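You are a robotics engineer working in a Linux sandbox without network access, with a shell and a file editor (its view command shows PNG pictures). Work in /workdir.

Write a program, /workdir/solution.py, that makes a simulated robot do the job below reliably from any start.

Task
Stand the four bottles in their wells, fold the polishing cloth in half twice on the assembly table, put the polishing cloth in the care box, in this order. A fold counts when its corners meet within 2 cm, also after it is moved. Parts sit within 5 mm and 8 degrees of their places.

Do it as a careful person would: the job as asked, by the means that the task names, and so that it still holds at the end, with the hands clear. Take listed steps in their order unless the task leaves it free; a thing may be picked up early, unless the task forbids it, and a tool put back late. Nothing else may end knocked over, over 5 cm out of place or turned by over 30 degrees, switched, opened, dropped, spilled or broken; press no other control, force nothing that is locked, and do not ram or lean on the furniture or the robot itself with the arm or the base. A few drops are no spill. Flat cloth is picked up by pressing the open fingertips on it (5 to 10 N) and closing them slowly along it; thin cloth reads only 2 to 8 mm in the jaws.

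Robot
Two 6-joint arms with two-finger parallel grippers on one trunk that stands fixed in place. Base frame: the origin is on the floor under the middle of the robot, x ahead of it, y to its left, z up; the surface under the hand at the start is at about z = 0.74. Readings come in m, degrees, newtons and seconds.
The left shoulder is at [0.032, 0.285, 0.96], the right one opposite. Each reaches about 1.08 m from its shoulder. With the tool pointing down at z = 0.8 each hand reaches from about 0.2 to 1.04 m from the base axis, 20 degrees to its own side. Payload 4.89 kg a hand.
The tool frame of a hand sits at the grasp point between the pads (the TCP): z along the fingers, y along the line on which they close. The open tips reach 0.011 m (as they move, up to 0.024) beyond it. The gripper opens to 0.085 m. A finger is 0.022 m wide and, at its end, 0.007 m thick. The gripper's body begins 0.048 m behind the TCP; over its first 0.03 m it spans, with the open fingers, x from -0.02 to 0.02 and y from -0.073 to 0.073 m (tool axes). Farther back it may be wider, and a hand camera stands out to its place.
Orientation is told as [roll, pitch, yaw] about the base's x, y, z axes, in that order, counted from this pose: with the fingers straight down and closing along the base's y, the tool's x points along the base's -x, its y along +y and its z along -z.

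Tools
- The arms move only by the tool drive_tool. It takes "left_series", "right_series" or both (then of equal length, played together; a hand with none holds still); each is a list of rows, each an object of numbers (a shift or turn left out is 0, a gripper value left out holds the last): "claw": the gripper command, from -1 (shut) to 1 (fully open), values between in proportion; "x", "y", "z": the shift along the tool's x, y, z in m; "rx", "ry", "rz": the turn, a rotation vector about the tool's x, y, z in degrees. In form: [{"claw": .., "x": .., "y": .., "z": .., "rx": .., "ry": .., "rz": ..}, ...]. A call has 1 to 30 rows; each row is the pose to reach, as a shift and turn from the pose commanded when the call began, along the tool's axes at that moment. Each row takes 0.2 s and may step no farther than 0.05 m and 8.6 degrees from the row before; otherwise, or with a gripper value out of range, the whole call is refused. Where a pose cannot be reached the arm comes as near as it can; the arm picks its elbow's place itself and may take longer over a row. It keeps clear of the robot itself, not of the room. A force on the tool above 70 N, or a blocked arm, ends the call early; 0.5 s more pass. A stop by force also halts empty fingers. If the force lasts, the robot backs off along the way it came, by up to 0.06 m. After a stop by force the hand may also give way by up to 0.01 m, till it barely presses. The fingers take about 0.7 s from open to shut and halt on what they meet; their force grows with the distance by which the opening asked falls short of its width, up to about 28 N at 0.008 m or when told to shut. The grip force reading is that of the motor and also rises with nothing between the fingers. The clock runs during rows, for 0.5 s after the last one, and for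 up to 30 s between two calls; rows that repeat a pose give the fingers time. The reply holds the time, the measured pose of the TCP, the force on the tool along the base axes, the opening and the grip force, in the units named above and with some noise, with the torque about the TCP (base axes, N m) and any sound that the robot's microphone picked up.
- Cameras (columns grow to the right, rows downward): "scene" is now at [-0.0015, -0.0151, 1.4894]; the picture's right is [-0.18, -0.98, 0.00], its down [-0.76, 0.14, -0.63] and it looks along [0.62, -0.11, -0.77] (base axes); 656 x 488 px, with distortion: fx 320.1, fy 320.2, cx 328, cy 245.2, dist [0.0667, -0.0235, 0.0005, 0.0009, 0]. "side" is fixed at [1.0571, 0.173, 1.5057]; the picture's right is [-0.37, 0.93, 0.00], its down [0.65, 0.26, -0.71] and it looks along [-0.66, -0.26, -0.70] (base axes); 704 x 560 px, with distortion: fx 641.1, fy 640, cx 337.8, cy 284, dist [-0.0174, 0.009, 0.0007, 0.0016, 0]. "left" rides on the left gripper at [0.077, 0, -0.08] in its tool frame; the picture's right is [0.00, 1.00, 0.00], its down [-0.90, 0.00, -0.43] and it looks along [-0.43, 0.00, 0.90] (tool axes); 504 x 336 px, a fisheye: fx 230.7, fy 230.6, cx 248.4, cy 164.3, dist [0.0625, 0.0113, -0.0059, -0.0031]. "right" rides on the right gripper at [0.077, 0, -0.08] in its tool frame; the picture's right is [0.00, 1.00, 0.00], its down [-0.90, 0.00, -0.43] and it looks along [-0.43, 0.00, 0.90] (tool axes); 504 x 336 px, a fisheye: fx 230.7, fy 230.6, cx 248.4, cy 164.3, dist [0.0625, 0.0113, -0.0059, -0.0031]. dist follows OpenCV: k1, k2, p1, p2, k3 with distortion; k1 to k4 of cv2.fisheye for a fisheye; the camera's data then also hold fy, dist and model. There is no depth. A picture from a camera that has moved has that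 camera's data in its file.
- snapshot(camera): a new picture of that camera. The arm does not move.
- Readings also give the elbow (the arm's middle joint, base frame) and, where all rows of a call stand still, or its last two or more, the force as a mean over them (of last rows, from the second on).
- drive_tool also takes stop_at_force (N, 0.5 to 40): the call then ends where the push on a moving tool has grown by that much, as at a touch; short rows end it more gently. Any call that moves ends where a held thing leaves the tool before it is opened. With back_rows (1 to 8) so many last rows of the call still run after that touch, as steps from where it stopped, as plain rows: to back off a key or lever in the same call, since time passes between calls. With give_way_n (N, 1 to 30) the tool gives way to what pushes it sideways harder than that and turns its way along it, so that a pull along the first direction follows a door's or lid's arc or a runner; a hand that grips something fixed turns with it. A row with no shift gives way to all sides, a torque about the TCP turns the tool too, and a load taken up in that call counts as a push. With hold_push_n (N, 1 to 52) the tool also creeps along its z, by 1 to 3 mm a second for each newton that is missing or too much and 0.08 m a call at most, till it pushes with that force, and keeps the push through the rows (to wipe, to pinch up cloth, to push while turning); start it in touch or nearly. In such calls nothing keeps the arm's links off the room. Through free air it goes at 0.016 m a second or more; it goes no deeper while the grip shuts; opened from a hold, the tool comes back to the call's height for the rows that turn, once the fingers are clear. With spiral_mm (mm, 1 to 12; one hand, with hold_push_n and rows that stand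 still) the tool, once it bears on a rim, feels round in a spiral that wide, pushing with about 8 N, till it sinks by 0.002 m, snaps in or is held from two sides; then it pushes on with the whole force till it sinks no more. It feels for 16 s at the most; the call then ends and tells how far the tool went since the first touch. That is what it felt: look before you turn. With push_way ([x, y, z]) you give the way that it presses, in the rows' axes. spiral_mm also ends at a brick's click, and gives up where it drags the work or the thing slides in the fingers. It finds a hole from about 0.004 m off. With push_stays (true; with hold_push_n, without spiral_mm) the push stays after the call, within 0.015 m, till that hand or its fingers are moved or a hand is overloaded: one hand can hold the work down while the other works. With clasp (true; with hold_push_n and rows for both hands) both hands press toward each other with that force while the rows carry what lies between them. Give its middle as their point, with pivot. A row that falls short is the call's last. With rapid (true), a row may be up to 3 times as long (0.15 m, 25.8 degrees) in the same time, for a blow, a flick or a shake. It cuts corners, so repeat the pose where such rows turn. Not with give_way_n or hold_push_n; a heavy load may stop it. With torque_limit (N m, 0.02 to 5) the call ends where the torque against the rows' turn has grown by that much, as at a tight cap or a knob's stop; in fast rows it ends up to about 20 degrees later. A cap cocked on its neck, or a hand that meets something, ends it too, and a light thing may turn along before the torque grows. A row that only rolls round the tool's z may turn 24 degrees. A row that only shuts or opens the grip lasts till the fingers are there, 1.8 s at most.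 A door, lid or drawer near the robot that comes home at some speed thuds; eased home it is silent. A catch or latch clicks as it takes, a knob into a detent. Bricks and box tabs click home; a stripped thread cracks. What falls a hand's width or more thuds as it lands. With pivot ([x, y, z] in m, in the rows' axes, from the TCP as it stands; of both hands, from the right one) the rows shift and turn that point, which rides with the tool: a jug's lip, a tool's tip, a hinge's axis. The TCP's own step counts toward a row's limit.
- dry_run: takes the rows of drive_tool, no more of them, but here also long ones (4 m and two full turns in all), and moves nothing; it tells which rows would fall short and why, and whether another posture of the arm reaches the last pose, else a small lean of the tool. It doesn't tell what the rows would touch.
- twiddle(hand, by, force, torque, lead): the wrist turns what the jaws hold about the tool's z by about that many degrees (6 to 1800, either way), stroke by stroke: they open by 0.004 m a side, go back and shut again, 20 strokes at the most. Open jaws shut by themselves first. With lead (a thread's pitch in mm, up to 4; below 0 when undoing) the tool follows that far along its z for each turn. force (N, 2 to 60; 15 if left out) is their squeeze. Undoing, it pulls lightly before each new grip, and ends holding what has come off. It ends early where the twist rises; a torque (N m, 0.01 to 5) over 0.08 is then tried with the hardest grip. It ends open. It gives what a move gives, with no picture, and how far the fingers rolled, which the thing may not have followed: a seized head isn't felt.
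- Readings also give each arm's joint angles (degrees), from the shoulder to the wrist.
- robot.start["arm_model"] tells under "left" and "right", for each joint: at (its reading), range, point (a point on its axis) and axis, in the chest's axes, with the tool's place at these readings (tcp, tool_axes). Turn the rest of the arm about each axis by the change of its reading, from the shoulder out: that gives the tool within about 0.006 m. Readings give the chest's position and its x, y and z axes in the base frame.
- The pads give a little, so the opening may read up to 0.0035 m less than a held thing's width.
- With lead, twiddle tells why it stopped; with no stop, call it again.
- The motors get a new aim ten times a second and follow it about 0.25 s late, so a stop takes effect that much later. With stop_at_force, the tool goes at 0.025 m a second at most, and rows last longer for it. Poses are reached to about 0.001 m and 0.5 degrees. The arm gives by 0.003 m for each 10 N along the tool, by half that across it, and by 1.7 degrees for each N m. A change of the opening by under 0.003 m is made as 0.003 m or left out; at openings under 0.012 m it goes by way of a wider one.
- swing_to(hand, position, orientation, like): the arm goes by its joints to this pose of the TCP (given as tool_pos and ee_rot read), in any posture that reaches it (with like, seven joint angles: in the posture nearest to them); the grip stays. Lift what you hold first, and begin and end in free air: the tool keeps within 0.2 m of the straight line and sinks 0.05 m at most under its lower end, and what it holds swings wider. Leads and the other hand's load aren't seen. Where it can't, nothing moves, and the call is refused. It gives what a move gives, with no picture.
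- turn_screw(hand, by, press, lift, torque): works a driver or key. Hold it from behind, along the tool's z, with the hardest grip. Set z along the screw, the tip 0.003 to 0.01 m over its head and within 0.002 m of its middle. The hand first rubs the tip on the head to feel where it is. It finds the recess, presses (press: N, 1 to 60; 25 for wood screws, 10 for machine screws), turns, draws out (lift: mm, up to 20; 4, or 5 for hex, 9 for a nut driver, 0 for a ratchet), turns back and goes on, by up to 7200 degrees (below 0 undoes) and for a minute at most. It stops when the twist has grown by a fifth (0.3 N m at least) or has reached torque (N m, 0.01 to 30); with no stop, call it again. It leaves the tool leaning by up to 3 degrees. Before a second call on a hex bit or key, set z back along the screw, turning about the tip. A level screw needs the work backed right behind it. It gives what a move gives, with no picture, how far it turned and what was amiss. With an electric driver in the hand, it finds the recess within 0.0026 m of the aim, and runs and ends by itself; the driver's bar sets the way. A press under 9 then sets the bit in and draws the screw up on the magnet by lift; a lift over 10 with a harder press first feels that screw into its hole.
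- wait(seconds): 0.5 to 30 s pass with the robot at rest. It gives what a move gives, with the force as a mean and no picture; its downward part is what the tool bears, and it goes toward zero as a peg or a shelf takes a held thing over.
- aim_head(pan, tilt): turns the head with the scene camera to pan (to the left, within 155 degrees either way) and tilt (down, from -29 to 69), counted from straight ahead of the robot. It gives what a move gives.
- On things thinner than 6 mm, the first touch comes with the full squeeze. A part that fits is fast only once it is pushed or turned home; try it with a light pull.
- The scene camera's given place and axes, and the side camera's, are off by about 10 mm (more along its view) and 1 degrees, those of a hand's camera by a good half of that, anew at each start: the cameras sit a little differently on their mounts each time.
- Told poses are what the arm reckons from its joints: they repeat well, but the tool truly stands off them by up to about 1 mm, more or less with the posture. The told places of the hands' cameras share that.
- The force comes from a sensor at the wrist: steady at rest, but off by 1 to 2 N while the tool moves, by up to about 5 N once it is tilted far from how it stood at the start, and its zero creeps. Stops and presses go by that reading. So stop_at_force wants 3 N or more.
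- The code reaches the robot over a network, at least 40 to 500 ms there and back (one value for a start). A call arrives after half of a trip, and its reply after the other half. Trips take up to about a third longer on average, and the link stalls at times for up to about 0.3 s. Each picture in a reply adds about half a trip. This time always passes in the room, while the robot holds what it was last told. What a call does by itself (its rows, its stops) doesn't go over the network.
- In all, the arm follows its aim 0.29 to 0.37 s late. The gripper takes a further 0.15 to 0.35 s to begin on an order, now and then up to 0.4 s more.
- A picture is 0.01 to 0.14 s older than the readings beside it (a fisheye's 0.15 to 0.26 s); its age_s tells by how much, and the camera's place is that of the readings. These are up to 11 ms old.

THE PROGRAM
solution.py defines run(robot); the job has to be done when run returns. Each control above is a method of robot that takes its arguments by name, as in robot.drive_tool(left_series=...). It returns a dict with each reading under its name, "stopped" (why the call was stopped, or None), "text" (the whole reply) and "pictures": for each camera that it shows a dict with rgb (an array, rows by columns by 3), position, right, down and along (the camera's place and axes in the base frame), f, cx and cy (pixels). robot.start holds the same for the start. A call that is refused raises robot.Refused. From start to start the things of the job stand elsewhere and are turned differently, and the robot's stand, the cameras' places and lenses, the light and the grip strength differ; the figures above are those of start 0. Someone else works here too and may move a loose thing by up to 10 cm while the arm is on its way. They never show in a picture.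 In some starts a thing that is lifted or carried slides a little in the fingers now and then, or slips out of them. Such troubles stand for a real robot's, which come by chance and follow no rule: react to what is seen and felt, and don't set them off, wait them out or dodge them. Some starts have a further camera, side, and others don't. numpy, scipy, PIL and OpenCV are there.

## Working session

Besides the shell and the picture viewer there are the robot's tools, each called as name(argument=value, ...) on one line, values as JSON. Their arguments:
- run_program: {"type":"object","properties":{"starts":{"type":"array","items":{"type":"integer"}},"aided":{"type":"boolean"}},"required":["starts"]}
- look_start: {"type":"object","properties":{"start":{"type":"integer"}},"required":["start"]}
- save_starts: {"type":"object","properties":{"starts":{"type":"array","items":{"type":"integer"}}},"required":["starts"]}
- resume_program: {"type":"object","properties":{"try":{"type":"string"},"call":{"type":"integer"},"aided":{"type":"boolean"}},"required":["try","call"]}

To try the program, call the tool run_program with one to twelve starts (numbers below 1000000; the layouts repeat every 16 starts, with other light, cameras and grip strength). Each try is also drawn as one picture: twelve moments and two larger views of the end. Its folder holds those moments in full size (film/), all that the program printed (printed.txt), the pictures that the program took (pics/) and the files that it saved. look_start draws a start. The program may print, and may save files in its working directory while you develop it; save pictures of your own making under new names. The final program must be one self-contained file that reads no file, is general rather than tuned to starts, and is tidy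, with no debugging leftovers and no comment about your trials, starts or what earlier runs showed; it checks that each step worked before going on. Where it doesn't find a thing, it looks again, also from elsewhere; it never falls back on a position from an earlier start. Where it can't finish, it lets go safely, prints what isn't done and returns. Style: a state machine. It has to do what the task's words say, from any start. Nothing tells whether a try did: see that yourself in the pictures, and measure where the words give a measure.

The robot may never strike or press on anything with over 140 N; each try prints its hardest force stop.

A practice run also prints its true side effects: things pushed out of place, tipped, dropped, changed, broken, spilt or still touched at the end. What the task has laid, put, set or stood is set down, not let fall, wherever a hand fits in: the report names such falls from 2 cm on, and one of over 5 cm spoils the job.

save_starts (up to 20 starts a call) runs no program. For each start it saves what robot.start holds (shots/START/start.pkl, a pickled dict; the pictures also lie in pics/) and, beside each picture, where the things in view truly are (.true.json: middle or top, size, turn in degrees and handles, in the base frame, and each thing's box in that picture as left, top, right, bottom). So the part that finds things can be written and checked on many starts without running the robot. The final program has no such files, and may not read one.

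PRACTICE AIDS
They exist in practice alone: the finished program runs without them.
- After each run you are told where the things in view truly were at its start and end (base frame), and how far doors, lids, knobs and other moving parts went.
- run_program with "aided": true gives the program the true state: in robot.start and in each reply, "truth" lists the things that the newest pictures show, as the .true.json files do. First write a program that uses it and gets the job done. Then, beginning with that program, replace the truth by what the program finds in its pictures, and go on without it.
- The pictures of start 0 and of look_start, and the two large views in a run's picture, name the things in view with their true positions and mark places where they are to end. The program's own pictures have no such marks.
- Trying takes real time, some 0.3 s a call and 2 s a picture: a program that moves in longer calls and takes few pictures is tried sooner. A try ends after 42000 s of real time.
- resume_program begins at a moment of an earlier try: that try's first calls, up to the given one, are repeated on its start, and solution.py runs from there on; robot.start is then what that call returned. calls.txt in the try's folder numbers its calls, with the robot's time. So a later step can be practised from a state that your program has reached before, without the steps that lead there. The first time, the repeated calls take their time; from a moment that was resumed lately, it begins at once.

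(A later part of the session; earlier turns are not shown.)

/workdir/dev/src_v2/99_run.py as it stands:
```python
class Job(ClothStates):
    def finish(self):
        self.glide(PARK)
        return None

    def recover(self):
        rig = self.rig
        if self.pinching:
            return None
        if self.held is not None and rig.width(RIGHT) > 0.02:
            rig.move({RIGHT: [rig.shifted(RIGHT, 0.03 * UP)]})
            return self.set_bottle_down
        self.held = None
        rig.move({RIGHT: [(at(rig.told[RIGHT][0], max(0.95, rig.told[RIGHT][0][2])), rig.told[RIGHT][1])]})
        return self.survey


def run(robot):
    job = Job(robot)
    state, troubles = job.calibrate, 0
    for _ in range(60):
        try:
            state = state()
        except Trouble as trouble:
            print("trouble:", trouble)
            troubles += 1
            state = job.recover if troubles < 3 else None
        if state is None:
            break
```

```bash
cd /workdir; cat src/80_job.py src/99_run.py
```

```text
# ---------------------------------------------------------------- the job

MOST_STEPS, MOST_TROUBLES = 110, 10
PARK = {LEFT: (np.array([0.42, 0.5, 1.05]), rpy()), RIGHT: (np.array([0.45, -0.4, 1.05]), rpy())}
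FIRST_LOOKS = [{LEFT: (np.array([x, 0.2, 1.08]), rpy(0, pitch, 0)), RIGHT: (np.array([x, -0.25, 1.08]), rpy(0, pitch, 0))}
               for x, pitch in ((0.6, 20), (0.5, 10), (0.68, 30))]


class Handling:
    """What the states share: the robot, what is known of the room, and ways to look and to get about."""

    def __init__(self, robot):
        self.rig, self.room = Rig(robot), Room()
        self.kind = self.grasp = self.held = None
        self.cloth_at = self.outline = self.corners = None
        self.folds, self.lower, self.pinching, self.layered, self.stowed = 0, [], [], False, False
        self.overview, self.tries = [], collections.Counter()

    def travel(self, arm, goal, opening=None, pause=0):
        """Take the hand, and a bottle that it holds, over what is in the way to the goal."""
        rig = self.rig
        load = self.held if arm is RIGHT else None
        width = max(rig.width(arm), opening or 0.0)
        way = route(self.room, arm, rig.told[arm], goal, width, load)
        if way is None:
            middle = at(arm.base + 0.62 * unit((goal[0] - arm.base) * [1, 1, 0]), 1.02)
            middle = middle, arm.rolled(middle, -UP, arm.roll(*goal))
            first = route(self.room, arm, rig.told[arm], middle, width, load, gap=0.004)
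            second = route(self.room, arm, middle, goal, width, load, gap=0.004)
            if first is None or second is None:
                raise Trouble(f"no free way for the {arm.name} hand")
            way = first + second
        rig.go({arm: [(*pose, None) for pose in way[:-1]] + [(*goal, opening)]}, pause=pause)

    def glide(self, goals, opening=None):
        """Take empty hands high over the table to their goals, and let them come to rest."""
        rig = self.rig
        rig.go({arm: [(at(position, max(position[2], CRUISE)), frame, width)
                      for (position, frame), width in ((rig.told[arm], None), (goal, opening))] + [goal]
                for arm, goal in goals.items()}, pause=1)

    def look(self, arm, spot, height, pitch=22.0):
        """A shot from about this height over the spot, or from as near to there as the arm reaches."""
        frame = rpy(0, pitch, 0)
        self.glide({arm: within_reach(arm, at(spot, height) - frame @ CAMERA_AT, frame)}, OPEN)
        return self.rig.shot(arm)

    def find_bottles(self, shots, kinds):
        """Update these bottles from the shots; one that isn't seen is forgotten."""
        room = self.room
        for kind in kinds:
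            room.bottles.pop(kind.name, None)
        for kind in kinds:
            bottle = find_bottle(shots, kind, room)
            if bottle is not None:
                room.bottles[kind.name] = bottle

    def look_over_table(self):
        """Look over the table from several places and find the box, the bottles and the cloth."""
        room = self.room
        side = room.box.point(-0.116, 0.22, 0.0)
        shots = [self.look(RIGHT, side + shift, 1.1) for shift in ([-0.06, 0.04, 0], [0.2, 0.02, 0], [0.1, -0.17, 0])]
        self.locate_box(shots)
        room.map_cloth(shots)
        self.find_bottles(shots, KINDS)
        for shift in ([0.0, 0.3, 0], [0.3, 0.15, 0], [0.0, -0.35, 0], [-0.15, 0.0, 0]):
            missing = [kind for kind in KINDS if kind.name not in room.bottles]
            if missing:
                shots += [self.look(RIGHT, side + shift + offset, 1.08) for offset in ([0, 0, 0], [0.08, -0.08, 0])]
                self.find_bottles(shots[-3:], missing)
        room.map_table(shots + self.overview[1:])
        room.map_cloth(shots)

    def locate_box(self, shots):
        """Fit the box by its empty wells or, if they are not where they were, search for it anew."""
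        room = self.room
        empty = [kind for kind in KINDS if not self.placed(kind)]
        bottles = [room.bottles[kind.name] for kind in KINDS if kind not in empty]
        box, share = refine_box(shots, room.box, empty, bottles) if empty else (room.box, 0.0)
        if share < 0.6:
            box = find_box(shots, bottles)
            if box is None:
                raise Trouble("the care box is not seen")
            if empty:
                box = refine_box(shots, box, empty, bottles)[0]
            elif np.linalg.norm(box.origin - room.box.origin) < 0.012:
                box = room.box
        if not any(room.bottles):
            room.board = box
        room.box = box

    def placed(self, kind):
        return kind.name in self.room.bottles and self.room.box.holds(self.room.bottles[kind.name])

    def bottles_stand(self, shot):
        """Whether each bottle stands in its well, by the shot or, where that leaves a doubt, by a wider look."""
        room = self.room
        if not all(rate_bottle([Evidence(shot, kind, room.others(kind))], Bottle(kind, room.box.well(kind), UP)).match > 0.3
                   for kind in KINDS):
            self.look_over_table()
        return all(map(self.placed, KINDS))

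    def check_hold(self):
        """See that the bottle is in the fingers and, if it has slid there, how it now sits."""
        rig, held = self.rig, self.held
        if abs(rig.width(RIGHT) - 2 * held.kind.radius + 0.001) > 0.0045:
            raise Trouble(f"the {held.kind.name} bottle is not held by its body")
        found = find_held(rig.shot(RIGHT, in_tool_frame(rig.picture(RIGHT))), held)
        if found.match > 0.6 and (np.linalg.norm(found.foot - held.foot) > 0.008 or angle(found.axis, held.axis) > 5):
            self.held = found

    def let_go(self, opening, retreat):
        """Open the right hand, and leave the bottle where it now is."""
        rig = self.rig
        self.room.bottles[self.kind.name] = from_tool(self.held, rig.pose(RIGHT))
        rig.grip({RIGHT: opening})
        self.held = None
        rig.go({RIGHT: [rig.shifted(RIGHT, shift) for shift in retreat]}, pause=1)


class BottleStates(Handling):

    def calibrate(self):
        """Learn each hand camera's mount error and colour cast, and find the care box."""
        rig, room = self.rig, self.room
        for looks in FIRST_LOOKS:
            rig.go({arm: [(at(rig.told[arm][0], max(1.05, rig.told[arm][0][2])), rig.told[arm][1], OPEN), (*pose, OPEN)]
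                    for arm, pose in looks.items()}, pause=2)
            pictures = {arm: rig.picture(arm) for arm in looks}
            for arm, picture in pictures.items():
                if rig.fix.get(arm) is None:
                    rig.fix[arm], rig.tint[arm] = calibrate_mount(picture), wood_tint(picture)
            if all(fix is not None for fix in rig.fix.values()):
                self.overview = [rig.shot(arm, pictures[arm]) for arm in (RIGHT, LEFT)]
                room.box = room.board = find_box(self.overview)
                if room.box is not None:
                    room.map_table(self.overview)
                    rig.go({LEFT: [PARK[LEFT]]})
                    return self.survey
        raise Trouble("the care box or the robot's own fingers are not seen")

    def survey(self):
        """Find out where everything is."""
        self.look_over_table()
        return self.choose_bottle

    def choose_bottle(self):
        """Pick the bottle that is easiest to take next, standing ones first; after a miss, pick another way."""
        room = self.room
        left = [kind for kind in KINDS if not self.placed(kind)]
        if not left:
            return self.check_result if self.stowed else self.find_cloth
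        choices = []
        for kind in left:
            if kind.name in room.bottles:
                ways, misses = grasps(room, room.bottles[kind.name]), max(0, self.tries[kind] - 1)
                for grasp in ways[2 * misses % max(len(ways), 1):][:6]:
                    direct = grasp.slant == 0 or grasp.slant < 90 and upright_place(room, grasp.held, grasp.pose)
                    merit = grasp.merit + 0.02 * (grasp.slant == 0) + 0.03 * bool(direct) + 0.05 * kind.height
                    choices.append((merit - 0.02 * misses, kind, grasp))
                    if direct:
                        break
        if not choices:
            raise Trouble("no bottle that is left is seen within reach")
        _, self.kind, self.grasp = max(choices, key=lambda choice: choice[0])
        return self.take_bottle

    def take_bottle(self):
        """Look at the bottle from right over it, then grip and lift it."""
        rig, room, kind, grasp = self.rig, self.room, self.kind, self.grasp
        self.tries[kind] += 1
        bottle = room.bottles[kind.name]
        top = bottle.place(np.vstack([kind.body, kind.cap]))[:, 2].max()
        hover = at(grasp.pose[0], top + 0.05), grasp.pose[1]
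        self.travel(RIGHT, hover, grasp.width, pause=3)
        shot = rig.shot(RIGHT)
        seen = settle_bottle([Evidence(shot, kind, room.others(kind))], bottle) if not 8 < bottle.tilt < 82 \
            else rate_bottle([Evidence(shot, kind, room.others(kind))], bottle)
        if seen.match < 0.5 or np.linalg.norm(seen.middle - bottle.middle) > 0.012 or self.others_moved(shot):
            return self.survey
        room.bottles[kind.name] = seen
        frame = turn_onto(bottle.axis, seen.axis) @ grasp.pose[1]
        position = pose_for(grasp.held, frame, seen.foot)[0]
        rig.go({RIGHT: [(at(position, top + 0.035), frame)]})
        if rig.move({RIGHT: [(position, frame)]}, step=0.02, stop_at_force=5):
            raise Trouble(f"the hand met something at the {kind.name} bottle")
        rig.grip({RIGHT: 0.0})
        self.held, grasp.pose = grasp.held, (position, frame)
        rig.go({RIGHT: [rig.shifted(RIGHT, 0.035 * UP)]}, step=0.02, pause=1)
        self.check_hold()
        return self.insert_bottle if grasp.slant == 0 else self.set_bottle_down

    def others_moved(self, shot):
        """Whether a loose bottle that should show clearly in the shot is no longer there."""
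        for other in self.room.others(self.kind):
            if not self.placed(other.kind) and np.linalg.norm(other.middle - shot.lens.place) < 0.3:
                evidence = Evidence(shot, other.kind, self.room.others(other.kind))
                shows = sample(evidence.known, shot.lens.project(other.place(other.kind.body))).mean()
                if shows > 0.8 and fit_bottle([evidence], other, np.eye(3)[:2], []).match < 0.2:
                    return True
        return False

    def set_bottle_down(self):
        """Stand the held bottle on a free spot or, failing that, lay it where it can be taken better."""
        rig, room = self.rig, self.room
        goal = upright_place(room, self.held, rig.told[RIGHT]) if self.grasp.slant < 90 else None
        upright = goal is not None
        goal = goal or lying_place(room, self.held, rig.told[RIGHT])
        if goal is None:
            raise Trouble(f"no free place for the {self.kind.name} bottle")
        aim = from_tool(self.held, goal)
        self.travel(RIGHT, (goal[0] + 0.025 * UP, goal[1]), pause=1)
        self.check_hold()
        frame = turn_onto(goal[1] @ self.held.axis, aim.axis) @ goal[1]
        position = pose_for(self.held, frame, aim.foot)[0]
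        rig.go({RIGHT: [(position + 0.012 * UP, frame)]}, step=0.02)
        rig.move({RIGHT: [(position - 0.006 * UP, frame)]}, step=0.004, stop_at_force=3)
        back = -0.05 * frame[:, 2]
        self.let_go(OPEN if upright else self.grasp.width, [back, back + 0.05 * UP])
        self.room.bottles[self.kind.name] = aim
        self.tries[self.kind] -= upright
        return self.choose_bottle

    def insert_bottle(self):
        """Carry the held bottle over its well, look at both, and lower it in."""
        rig, room, kind = self.rig, self.room, self.kind
        frame = well_frame(room, self.held, rig.told[RIGHT])
        if frame is None:
            raise Trouble(f"no room for the hand at the {kind.name} well")
        peek = room.box.well(kind, BLOCK_TOP + 0.075) - 0.03 * frame[:, 0]
        while clearance(room, RIGHT, pose_for(self.held, frame, peek), rig.width(RIGHT), kind, self.held) < 0.012:
            peek = peek + 0.01 * UP
        self.travel(RIGHT, pose_for(self.held, frame, peek), pause=2)
        self.check_hold()
        shot = rig.shot(RIGHT)
        in_view = room.others(kind) + [from_tool(self.held, rig.pose(RIGHT))]
        empty = [k for k in KINDS if not self.placed(k)]
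        box, share = refine_box([shot], room.box, empty, in_view)
        if share < 0.55:
            box = find_box([shot], in_view)
            if box is not None:
                box, share = refine_box([shot], box, empty, in_view)
            if share < 0.55:
                raise Trouble(f"the {kind.name} well is not seen")
        shift = box.well(kind) - room.box.well(kind)
        for other in room.others(kind):
            if self.placed(other.kind):
                room.bottles[other.kind.name] = Bottle(other.kind, box.well(other.kind), UP)
        room.box = box
        if np.linalg.norm(shift) > 0.008:
            return self.insert_bottle
        well = refine_box([shot], box, [kind], in_view, spans=(1.5,))[0].well(kind)
        frame = turn_onto(frame @ self.held.axis, UP) @ frame
        rig.go({RIGHT: [pose_for(self.held, frame, at(well, z)) for z in (peek[2], BLOCK_TOP + 0.009)]}, pause=2)
        rig.trim(RIGHT)
        self.lower_into_well()
        top = BOX_FLOOR + kind.height
        self.let_go(2 * kind.radius + 0.009, [(max(top, BOX_FLOOR + 0.124) + 0.045 - rig.told[RIGHT][0][2]) * UP])
        return self.check_well

    def lower_into_well(self):
        """Go down till the bottle stands on the box's floor; where it meets the rim, feel on which side."""
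        rig = self.rig
        idle = rig.force(RIGHT), rig.moment(RIGHT)
        for attempt in range(6):
            foot = from_tool(self.held, rig.pose(RIGHT)).foot
            rig.move({RIGHT: [rig.shifted(RIGHT, (BOX_FLOOR - 0.006 - foot[2]) * UP)]}, step=0.005, stop_at_force=5)
            foot = from_tool(self.held, rig.pose(RIGHT)).foot
            if foot[2] < BOX_FLOOR + 0.005:
                return
            rig.move({RIGHT: [rig.shifted(RIGHT, -0.0025 * UP)]}, pause=2)
            force, moment = rig.force(RIGHT) - idle[0], rig.moment(RIGHT) - idle[1]
            lever = foot - rig.pose(RIGHT)[0]
            if force[2] > 2 and foot[2] < BLOCK_TOP - 0.012 and np.hypot(*force[:2]) < 0.3 * force[2]:
                return
            if foot[2] > BLOCK_TOP - 0.012 and force[2] > 2:
                away = unit(np.cross(moment - np.cross(lever, force), UP))
                rig.go({RIGHT: [rig.shifted(RIGHT, 0.006 * UP), rig.shifted(RIGHT, 0.006 * UP + 0.002 * away)]})
            else:
                rig.move({RIGHT: [rig.shifted(RIGHT, np.clip(force * [1, 1, 0] * 0.0002, -0.0015, 0.0015))]})
        raise Trouble(f"the {self.kind.name} bottle does not go into its well")

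    def check_well(self):
        """See from above that the bottle stands in its well."""
        room, kind = self.room, self.kind
        evidence = [Evidence(self.rig.shot(RIGHT), kind, room.others(kind))]
        room.bottles[kind.name] = rate_bottle(evidence, Bottle(kind, room.box.well(kind), UP))
        return self.choose_bottle if room.bottles[kind.name].match > 0.35 else self.survey
class Job(ClothStates):
    """The whole state machine. Each state does one step and gives the next state."""

    def recover(self):
        """Free the hands after a step went wrong, and look at things again."""
        self.free_hands()
        if self.room.box is None:
            return self.calibrate
        return self.find_cloth if all(map(self.placed, KINDS)) and not self.stowed else self.survey

    def free_hands(self):
        """Set down what is held, and take both hands up."""
        rig = self.rig
        rig.rest()
        if self.held is not None and rig.width(RIGHT) > 0.015:
            self.put_bottle_back()
        self.held = None
        if self.pinching:
            self.put_cloth_down()
        for arm in SIDES:
            position, frame = rig.told[arm]
            if position[2] < CRUISE:
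                rig.move({arm: [(position + 0.06 * UP, frame), within_reach(arm, at(position, CRUISE + 0.06), frame)]})

    def put_bottle_back(self):
        """Return the held bottle to where it was taken or, if there is no way there, set it down where it is."""
        rig, (position, frame) = self.rig, self.grasp.pose
        try:
            rig.go({RIGHT: [rig.shifted(RIGHT, 0.04 * UP)]})
            self.travel(RIGHT, (position + 0.04 * UP, frame))
        except Trouble:
            position, frame = at(rig.told[RIGHT][0], TABLE + 0.025), rig.told[RIGHT][1]
        if rig.width(RIGHT) > 0.015:
            rig.move({RIGHT: [(position - 0.004 * UP, frame)]}, step=0.005, stop_at_force=4)
            rig.grip({RIGHT: self.grasp.width})

    def put_cloth_down(self):
        """Lower the hands that still hold the cloth onto what lies beneath them, and open them."""
        rig, room = self.rig, self.room
        ways = {}
        for arm in self.pinching:
            position, frame = rig.told[arm]
            if rig.width(arm) > 0.0012 and position[2] > TABLE + 0.05:
                if room.box.outside(position) < 0.08 or not room.at(ndimage.minimum_filter(room.table, 33), position):
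                    position = at(folding_place(room) + 0.09 * SIDES[arm], max(position[2], CRUISE))
                    rig.move({arm: [(at(rig.told[arm][0], position[2]), frame), (position, frame)]})
                ways[arm] = [(at(position, TABLE + 0.05), frame)]
        if ways:
            rig.move(ways, step=0.02)
        rig.grip({arm: 0.04 for arm in self.pinching}, lift=0.004)
        self.pinching = []

    def finish(self):
        """Leave the hands empty and clear of the table, and tell what is not done."""
        self.free_hands()
        self.rig.move({arm: [(at(self.rig.told[arm][0], 1.05), self.rig.told[arm][1]), pose] for arm, pose in PARK.items()})
        undone = [f"the {kind.name} bottle is not in its well" for kind in KINDS if not self.placed(kind)]
        if not self.stowed:
            undone += ["the cloth is not folded twice"] * (self.folds < 2) + ["the cloth is not in the care box"]
        print("Not done: " + "; ".join(undone) if undone else "Done.")


def run(robot):
    job = Job(robot)
    state, steps, troubles = job.calibrate, 0, 0
    while state != job.finish and steps < MOST_STEPS and troubles < MOST_TROUBLES:
        steps += 1
        try:
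            state = state()
        except (Trouble, robot.Refused, ValueError, cv2.error) as trouble:
            print(f"{state.__name__}: {trouble}")
            state, troubles = job.recover, troubles + 1
    job.finish()
```

```bash
cd /workdir; cat dev/hooks.py dev/views.py dev/nobottles.py dev/h2.py dev/data.py dev/vr.py dev/vz.py; tail -n 30 dev/queue/j2a.q.done dev/queue/j2b.q.done dev/queue/j1.q.done
```

```text
# ======== dev hooks
import pickle, time, traceback
np.set_printoptions(precision=4, suppress=True, linewidth=250)
_N = [0]; _CALLS = [0]
def _truth(rig, name):
    for t in rig.reply.get('truth', []) or []:
        if t['name'].startswith(name): return t
class _Spy:
    def __init__(s, r): s.r = r; s.start = r.start; s.Refused = r.Refused
    def __getattr__(s, n):
        f = getattr(s.r, n)
        def g(**k):
            _CALLS[0] += 1; return f(**k)
        return g
_init = Rig.__init__
Rig.__init__ = lambda self, robot: _init(self, _Spy(robot))
def _picture(self, arm):
    r = self.robot.snapshot(camera=arm.name); p = r['pictures'][arm.name]; _N[0] += 1
    if r.get('truth') is not None: self.reply['truth'] = r['truth']
    pickle.dump((p, r.get('truth'), {k: v for k, v in self.reply.items() if k not in ('pictures', 'arm_model')}, {a.name: f for a, f in self.fix.items()}, {a.name: f for a, f in self.tint.items()}), open('p%03d_%s.pkl' % (_N[0], arm.name), 'wb'))
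    return p
Rig.picture = _picture
def _hands(rig, arms): return ' '.join('%s(%.0f %.0f %.0f)F(%.1f %.1f %.1f)w%.1f' % (a.name[0], *((rig.pose(a)[0] - [0, 0, .74]) * 1000), *rig.force(a), rig.width(a) * 1000) for a in arms)
_play = Rig.play
_VERB = [False]
def _dplay(self, steps, **o):
    s = _play(self, steps, **o)
    if s or o or _VERB[0]: print('      play', o, _hands(self, steps), (s or '')[:70])
    return s
Rig.play = _dplay
def _cloth(rig):
    t = _truth(rig, 'polishing cloth')
    if not t: return ''
    c = np.array(t['own_corners'])
    return 'CLOTH %s open %.2f top %.3f' % (' '.join('(%.0f %.0f %.0f)' % tuple((p - [0, 0, 0.74]) * 1000) for p in c), t['lies_open'], t['top_z'])
def _rel(job, tag=''):
    t = _truth(job.rig, 'polishing cloth')
    if not t: return
    c = np.array(t['own_corners']) * 1000
    half = max(np.linalg.norm((c[a] - c[b])[:2]) for a in range(4) for b in range(a)) > 120
    pairs = [(a, b) for a in range(4) for b in range(4) if a != b and np.linalg.norm((c[a] - c[b])[:2]) < 120 and (c[a, 2], a) > (c[b, 2], b)]
    low = np.argsort(c[:, 2])
    show = sorted(pairs, key=lambda p: -c[p[0], 1]) if half else [(a, low[0]) for a in low[:0:-1]]
    print('  ==', tag, *['c%d-c%d %s' % (a, b, (c[a] - c[b]).round()) for a, b in show], 'max %.0f' % max([0] + [np.linalg.norm((c[a] - c[b])[:2]) for a, b in pairs]), _cloth(job.rig))
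_T0 = time.time()
_FOUND = [None]; _fh = find_held
def find_held(v, g):
    _FOUND[0] = _fh(v, g); return _FOUND[0]
def _wrap(cls, name, state):
    f = getattr(cls, name)
    @functools.wraps(f)
    def g(self, *a, **k):
        if state: print('[%5.0f real, t %5.1f, call %d, pic %d] %s %s' % (time.time() - _T0, self.rig.reply['time_s'], _CALLS[0], _N[0], name, self.kind.name if self.kind and 'bottle' in name else ''), flush=True)
        _VERB[0] = name in ('pinch', 'lay_down')
        try: r = f(self, *a, **k)
        finally:
            _VERB[0] = False
            if name == 'lay_down': _rel(self)
            if name in ('pinch', 'carry', 'release'): print('    %s call %d pic %d' % (name, _CALLS[0], _N[0]), _hands(self.rig, self.pinching), _cloth(self.rig))
        if name == 'look_over_table':
            print('   box', self.room.box.origin, '%.1f' % self.room.box.yaw, *['| %s %s t%.0f m%.2f' % (n, b.middle, b.tilt, b.match) for n, b in self.room.bottles.items()])
        if name == 'choose_bottle' and r.__name__ == 'take_bottle': print('   ', self.kind.name, 'slant', self.grasp.slant, 'merit %.3f w %.3f' % (self.grasp.merit, self.grasp.width), self.grasp.pose[0], to_rpy(self.grasp.pose[1]).round())
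        if name == 'check_hold':
            t = _truth(self.rig, self.kind.name + ' bottle'); b = from_tool(self.held, self.rig.pose(RIGHT)); fd = _FOUND[0]
            print('    hold pic %d' % _N[0], 'found-planned', ((fd.foot - self.grasp.held.foot) * 1000).round(1), '%.1f deg m%.2f' % (angle(fd.axis, self.grasp.held.axis), fd.match), 'ADOPTED' if fd is self.held else '', 'w %.4f' % self.rig.width(RIGHT), ('err', ((b.middle - t['centre']) * 1000).round(1), t['tilt'], round(b.tilt, 1)) if t else '')
        if name == 'check_well': print('     m%.2f' % self.room.bottles[self.kind.name].match)
        if name == 'lies_in_box': print('    rect', (np.array(cv2.minAreaRect(self.outline.ring[:, :2].astype(np.float32))[1]) * 1000).round(), 'area %.4f outside %.4f' % (self.outline.area, self.room.box.outside(self.outline.ring).max()), r); _rel(self, 'box')
        if name == 'inspect_cloth':
            print('    seen', None if self.corners is None else (' '.join('(%.0f %.0f)' % tuple(p[:2] * 1000) for p in self.corners), (sides_of(self.corners) * 1000).round()), 'area %.4f' % self.outline.area, _cloth(self.rig))
        if name == 'fold': print('    lower', [(c[:2] * 1000).round() for c, _ in self.lower])
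        return r
    setattr(cls, name, g)
_HELP = ['check_hold', 'lower_into_well', 'pinch', 'carry', 'release', 'lay_down', 'fold', 'look_at_cloth', 'look_over_table', 'lies_in_box', 'look_into_box']
for _n in {n for c in Job.__mro__ if c not in (object, Handling) for n, v in vars(c).items() if callable(v) and not n.startswith('_') and v.__code__.co_argcount == 1} | set(_HELP):
    _wrap(Job, _n, _n not in _HELP)
MOST_TROUBLES = 3


# ======== dev pictures of the folded corners
def view_pose(corner, out, back, height, lean):
    frame = turn(np.cross(UP, out), lean) @ down_frame(out)
    return at(corner + back * out, TABLE + height) - frame @ CAMERA_AT, frame
_fold = Job.fold
def _vfold(self, hands, toward, aside=0.0):
    before = self.folds; r = _fold(self, hands, toward, aside)
    if self.folds == before + 1:
        for v in [(0, 0.15, 0)] + [(0.11, 0.1, 20)] * before:
            goals = {arm: view_pose(c, hands[arm][2], *v) for arm, (c, _) in zip(hands, self.lower)}
            if all(arm.reaches(*g) for arm, g in goals.items()):
                self.rig.move({arm: [(*g, OPEN)] for arm, g in goals.items()}, pause=2)
                for arm in goals: self.rig.picture(arm)
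                print('    VIEW', self.folds, v, 'pic', _N[0])
        _rel(self, 'fold%d' % self.folds)
    return r
Job.fold = _vfold
Job.choose_bottle = lambda self: self.find_cloth
Job.bottles_stand = lambda self, shot: True


# ======== harness: resume from any run
import glob
def setup(robot, run, table, folds=0):
    job = Job(robot); rig, room = job.rig, job.room
    F, T = pickle.load(open(sorted(glob.glob('/workdir/runs/%s/p0*.pkl' % run))[5], 'rb'))[3:]
    for arm in SIDES: rig.fix[arm], rig.tint[arm] = F[arm.name], T[arm.name]
    rig.rest(); rig.told = {arm: rig.pose(arm) for arm in (LEFT, RIGHT)}
    if _truth(rig, 'polishing cloth') is None: rig.picture(LEFT)
    job.cloth_at = at(_truth(rig, 'polishing cloth')['centre'], 0)
    room.box = room.board = Box((table[0] - 0.074, table[1] - 0.195), 0.0); job.folds = folds
    P = room.grid.points(TABLE); room.table = (abs(P[..., 0] - table[0]) < 0.39) & (abs(P[..., 1] - table[1]) < 0.75)
    room.bottles = {k.name: Bottle(k, room.box.well(k), UP) for k in KINDS}
    return job
def cl(job, tag, arms=None): print('  %-6s' % tag, 'pic %d' % _N[0], _hands(job.rig, arms or job.pinching), _cloth(job.rig)[6:-20])
def pics(job, tag, arms):
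    for arm in arms: job.rig.picture(arm)
    cl(job, tag, arms)
def true_corners(job):
    C = np.array(_truth(job.rig, 'polishing cloth')['own_corners']) * [1, 1, 0]; m = C.mean(0)
    return np.array([C[np.argmax((C - m) @ d)] for d in ([-1, -1, 0], [1, -1, 0], [1, 1, 0], [-1, 1, 0])])
def _claim():
    import os
    for f in sorted(glob.glob('/workdir/dev/queue/*.q')):
        try: os.rename(f, f + '.done')
        except OSError: continue
        s = open(f + '.done').read(); print('QUEUE', os.path.basename(f), time.strftime('%H:%M:%S')); exec(s, globals()); return
    raise SystemExit('no queue')
def run(robot):
    _claim(); PROG(robot); print('END', time.strftime('%H:%M:%S'))
def fold1(robot, run, table, shift=0.0):
    job = setup(robot, run, table); job.corners = true_corners(job); PINCHES[0].inset += shift; job.first_fold(); return job
import pickle,glob,sys,os,numpy as np,cv2
sys.path.insert(0,'/workdir/dev')
from mont import mont
np.set_printoptions(precision=4,suppress=True,linewidth=220)
def lib():
    ns={}
    src=''.join(open(f).read()+'\n\n' for f in sorted(glob.glob('/workdir/src/*.py')))
    open('/tmp/sol_lib.py','w').write(src)
    sys.path.insert(0,'/tmp'); sys.dont_write_bytecode=True
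    import sol_lib; return sol_lib
STARTS=[17,20,21,22,23,26,27,28,29,30,31]
def load(s,n): return pickle.load(open(f'/workdir/runs/013_start{s}/{n}.pkl','rb'))
def tr(t,name,key='centre'):
    for x in t:
        if x['name'].startswith(name) and key in x: return x
def show(ims,cols=2,w=800): mont(ims,'/workdir/view/m.png',cols,w)
def fixes(S):
    f='/tmp/fixes.pkl'
    if not os.path.exists(f): pickle.dump({(s,h):S.calibrate_mount(load(s,'a_'+h)[0]) for s in STARTS+[19] for h in('left','right')},open(f,'wb'))
    return pickle.load(open(f,'rb'))
def shot(S,F,s,n,cache={}):
    h=n.split('_')[1]; p,t,l=load(s,n)
    if (s,h) not in cache: cache[s,h]=S.wood_tint(load(s,'a_'+h)[0])
    return S.Shot(p,F[s,h],cache[s,h],l[h+'_gripper_width'])
def alltruth(s):
    T={}
    for n in('a_scene','a_left','a_right'):
        for x in load(s,n)[1]: T[x['name']+('_top' if 'top' in x else '')]=x
    return T
def rload(run,n):
    f=glob.glob(f'/workdir/runs/{run}/p{n:03d}_*.pkl')[0]; return (f.split('_')[-1][:-4],)+pickle.load(open(f,'rb'))
def rshot(S,run,n,tool=False):
    h,p,t,l,F,T=rload(run,n); return S.Shot(S.in_tool_frame(p) if tool else p,F[h],T[h],l[h+'_gripper_width']),t,l
def overlay(S,sh,bottles=(),k=3,mask=True):
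    im=sh.rgb.astype(np.uint8)[...,::-1].copy()
    if mask: im[sh.known<0.5,0]=np.minimum(im[sh.known<0.5,0].astype(int)+50,255)
    im=cv2.resize(im,None,fx=k,fy=k,interpolation=cv2.INTER_CUBIC)
    for b in bottles:
        P,N=S.contour(b,sh.lens.place)
        for u in (sh.lens.project(b.foot+P)+0.5)*k-0.5: cv2.circle(im,tuple(int(round(v)) for v in u),2,(0,0,255),-1)
    return im
# raw crops: vr.py COLS run:pic ...
import sys; sys.path.insert(0,'/workdir/dev')
from data import *
S=lib(); ims=[]
for a in sys.argv[2:]:
    run,n=a.split(':'); run=glob.glob(f'/workdir/runs/{run}*')[0].split('/')[-1]
    sh,t,l=rshot(S,run,int(n)); k=2
    g=np.percentile(sh.rgb[...,1],97)
    im=cv2.resize(np.clip(sh.rgb*245/g,0,255).astype(np.uint8)[...,::-1],None,fx=k,fy=k,interpolation=cv2.INTER_CUBIC)
    c=tr(t or [],'polishing cloth')
    if c:
        for i,p in enumerate(c['own_corners']):
            u=tuple(int(round(v)) for v in (sh.lens.project(np.array(p))+0.5)*k-0.5); cv2.circle(im,u,2,(0,0,255),-1); cv2.putText(im,str(i),(u[0]+4,u[1]-4),0,0.5,(0,0,255))
    im=im[:480,180:-180].copy(); cv2.putText(im,a,(10,25),0,0.8,(255,0,0),2); ims.append(im)
show(ims,int(sys.argv[1]),min(648,1950//int(sys.argv[1])))
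# zoom on true corners: vz.py COLS run:pic:corner[:halfpx] ...
import sys; sys.path.insert(0,'/workdir/dev')
from data import *
S=lib(); ims=[]
for a in sys.argv[2:]:
    run,n,k,*h=a.split(':'); h=int(h[0]) if h else 45; run=glob.glob(f'/workdir/runs/{run}*')[0].split('/')[-1]
    sh,t,l=rshot(S,run,int(n)); c=tr(t,'polishing cloth'); C=np.array(c['own_corners'])
    u0=np.round(sh.lens.project(C[int(k)])); K=440/(2*h)
    M=np.array([[K,0,220-K*u0[0]],[0,K,220-K*u0[1]]])
    im=cv2.warpAffine(sh.rgb,M,(440,440),flags=cv2.INTER_CUBIC); g=np.percentile(im[...,1],97)
    im=np.clip(im*250/g,0,255).astype(np.uint8)[...,::-1].copy()
    for i,p in enumerate(C):
        u=tuple(int(round(v)) for v in M@np.r_[sh.lens.project(p),1]); cv2.circle(im,u,1,(0,0,255),-1); cv2.putText(im,str(i),(u[0]+3,u[1]-3),0,0.4,(0,0,255))
    cv2.putText(im,a+' d%.0f'%(1000*np.linalg.norm(C[int(k)]-sh.lens.place)),(5,18),0,0.55,(255,0,0),2); ims.append(im)
mont(ims,'/workdir/view/z.png',int(sys.argv[1]),440)
==> dev/queue/j2a.q.done <==
SINKING=[(0.73,0.09,6),(0.835,0.06,6),(0.935,0.026,8)]
def PROG(robot): fold1(robot, '054_start37', (0.66, -0.29))

==> dev/queue/j2b.q.done <==
SINKING=[(0.68,0.09,6),(0.79,0.06,6),(0.915,0.026,8)]
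def PROG(robot): fold1(robot, '054_start37', (0.66, -0.29))

==> dev/queue/j1.q.done <==
def PROG(robot):
    job = setup(robot, '054_start37', (0.66, -0.29)); rig = job.rig
    job.corners = true_corners(job)
    def carry(ways, **o):
        n = len(next(iter(ways.values())))
        if o.get('step') is None: return Job.carry(job, ways, **o)
        for i in range(n):
            rig.go({a: w[i:i+1] for a, w in ways.items()}, **o); pics(job, 'sink', list(ways))
    job.carry = carry
    play = rig.play
    def p2(steps, **o):
        n = len(next(iter(steps.values())))
        if n != 11: return play(steps, **o)
        for a, b in ((0, 3), (3, 6), (6, 11)):
            s = play({k: v[a:b] for k, v in steps.items()}); pics(job, 'open', list(steps))
    rig.play = p2
    job.first_fold()
```

```bash
cd /workdir; for f in runs/0[1-5]*/printed.txt; do grep -H -A1 -B1 "^    release" $f | grep -v "^--" | grep -v "^\S*\[" | cut -c1-230 | head -4; done 2>/dev/null | tail -40; for f in dev/queue/[f-i]*.done; do echo "## $f"; cat $f | cut -c1-220; done | head -120
```

```text
runs/015_start0/printed.txt-    carry call 90 pic 31 | l [0.7151 0.236  0.772 ] F[-0.1 -0.7 -0.1] w0.0036 | r [ 0.7149 -0.0171  0.7713] F[-0.3  1.1 -0.4] w0.0029 CLOTH (449 -60 3) (444 263 3) (715 256 15) (715 -37 18) open 0.81 to
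runs/015_start0/printed.txt:    release call 92 pic 31  CLOTH (448 -60 3) (443 263 3) (756 272 3) (756 -44 3) open 0.99 top 0.748
runs/015_start0/printed.txt-    span (np.float64(0.2515087871228359), "stopped in row 8 (left hand): the force on the tool changed by as much as was asked; the commanded pose now lies on the row's line, as far along as the tool go
runs/015_start0/printed.txt-    carry call 105 pic 37 | l [0.4891 0.2133 0.7803] F[ 1.3 -1.5 -0.2] w0.0029 | r [ 0.4879 -0.0151  0.78  ] F[ 0.3  2.4 -0.3] w0.0044 CLOTH (440 -55 3) (455 265 3) (485 260 33) (481 -49 25) open 0.51 t
runs/051_start33/printed.txt-    carry call 119 pic 37 l(780 70 32)F(-1.1 -1.2 0.4)w3.1 r(779 -180 32)F(-0.5 0.0 0.1)w2.7 CLOTH (518 -228 3) (512 94 3) (780 90 15) (779 -199 18) open 0.80 top 0.798
runs/051_start33/printed.txt:    release call 121 pic 37  CLOTH (518 -228 3) (510 93 3) (822 108 3) (828 -210 3) open 1.00 top 0.748
runs/053_start0/printed.txt-    carry call 14 pic 2 l(616 -115 43)F(1.4 6.5 18.1)w3.6 CLOTH (606 -87 34) (564 76 3) (726 230 12) (527 101 18) open 0.44 top 0.789
runs/053_start0/printed.txt:    release call 16 pic 2  CLOTH (589 -173 19) (564 73 3) (725 230 12) (526 97 17) open 0.46 top 0.788
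runs/054_start34/printed.txt-    carry call 106 pic 39 l(766 272 33)F(-0.7 0.0 -0.3)w3.6 r(765 17 32)F(-0.2 -0.5 0.2)w2.7 CLOTH (498 -23 3) (496 300 3) (765 291 15) (765 -3 19) open 0.80 top 0.795
runs/054_start34/printed.txt:    release call 108 pic 39  CLOTH (497 -23 3) (495 300 3) (807 306 3) (803 -10 4) open 0.97 top 0.749
runs/054_start37/printed.txt-    carry call 98 pic 35 l(631 71 33)F(-0.1 -0.8 0.3)w3.5 r(630 -180 33)F(-0.7 0.5 -0.3)w2.9 CLOTH (365 -221 3) (364 101 3) (630 92 16) (630 -200 19) open 0.81 top 0.796
runs/054_start37/printed.txt:    release call 100 pic 35  CLOTH (363 -221 3) (361 100 3) (675 108 3) (671 -209 3) open 1.00 top 0.748
runs/054_start37/printed.txt-    carry call 143 pic 50 l(470 217 35)F(0.6 -0.2 0.2)w2.9 CLOTH (565 116 3) (451 219 35) (557 36 4) (756 -77 10) open 0.49 top 0.781
runs/054_start37/printed.txt:    release call 145 pic 50  CLOTH (565 116 3) (451 220 8) (556 36 3) (756 -77 10) open 0.52 top 0.773
## dev/queue/f1a.q.done
pass
## dev/queue/f1b.q.done
pass
## dev/queue/f2a.q.done
STOP=['finish']
## dev/queue/f2b.q.done
STOP=['finish']
## dev/queue/g1a.q.done
P=dict(cam=180, back=(0.035,0.022), z=0.016, path=[(None,0.02,0.012),(None,0.01,0.005),(None,0.002,0.005),(None,-0.004,0.005)])
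## dev/queue/g1b.q.done
P=dict(cam=180, back=(0.035,0.022), z=0.0125, path=[(None,0.02,0.012),(None,0.01,0.005),(None,0.002,0.005),(None,-0.004,0.005)])
## dev/queue/g2a.q.done
PROG=lambda j:(nudge(j,LEFTWARD,-AHEAD,TABLE,[0.006,0.012,0.018,0.024]), nudge(j,-AHEAD,LEFTWARD,TABLE,[0.006,0.012,0.018]))
## dev/queue/g2b.q.done
PROG=lambda j:(nudge(j,LEFTWARD,-AHEAD,TABLE,[0.006,0.012,0.018,0.024]), nudge(j,-AHEAD,LEFTWARD,TABLE,[0.006,0.012,0.018]))
## dev/queue/h1a.q.done
FOLDS=2; STOP=['finish']; Job.check_box=lambda self:(self.glide({LEFT: PARK[LEFT]}), self.stow_cloth)[1]; Job.check_box.__name__='check_box'; PEELING=[(0.015,0.045,-13),(0.04,0.085,-15),(0.06,0.11,-15)]; STOWING=[(0.16,0
## dev/queue/h1b.q.done
FOLDS=2; STOP=['finish']; Job.check_box=lambda self:(self.glide({LEFT: PARK[LEFT]}), self.stow_cloth)[1]; Job.check_box.__name__='check_box'; PEELING=[(0.015,0.045,-13),(0.04,0.085,-15),(0.06,0.11,-15)]; STOWING=[(0.16,0
## dev/queue/h1c.q.done
FOLDS=2; STOP=['finish']; Job.check_box=lambda self:(self.glide({LEFT: PARK[LEFT]}), self.stow_cloth)[1]; Job.check_box.__name__='check_box'; PEELING=[(0.015,0.045,-13),(0.04,0.085,-15),(0.06,0.11,-15)]; STOWING=[(0.16,0
## dev/queue/h1d.q.done
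FOLDS=2; STOP=['finish']; Job.check_box=lambda self:(self.glide({LEFT: PARK[LEFT]}), self.stow_cloth)[1]; Job.check_box.__name__='check_box'; PEELING=[(0.015,0.045,-13),(0.04,0.085,-15),(0.06,0.11,-15)]; STOWING=[(0.16,0
## dev/queue/h2a.q.done
FOLDS=2; STOP=['finish']; Job.check_box=lambda self:(self.glide({LEFT: PARK[LEFT]}), self.stow_cloth)[1]; Job.check_box.__name__='check_box'; PEELING=[(0.015,0.04,5),(0.05,0.085,30)]; STOWING=[(0.16,0.075,35),(0.09,0.075
## dev/queue/h2b.q.done
FOLDS=2; STOP=['finish']; Job.check_box=lambda self:(self.glide({LEFT: PARK[LEFT]}), self.stow_cloth)[1]; Job.check_box.__name__='check_box'; PEELING=[(0.015,0.04,5),(0.05,0.085,30)]; STOWING=[(0.16,0.075,35),(0.09,0.075
## dev/queue/i1.q.done
def PROG(job):
    top_pinch(job, LEFT, 0.035, 0.03, 2.0); draw(job, LEFT); job.folds = 0; s = job.inspect_cloth(); print(s.__name__, choose_tips(job.room, job.outline) is not None, [((t.point[:2]*1000).round(), round(t.sharpness,2)) f
```

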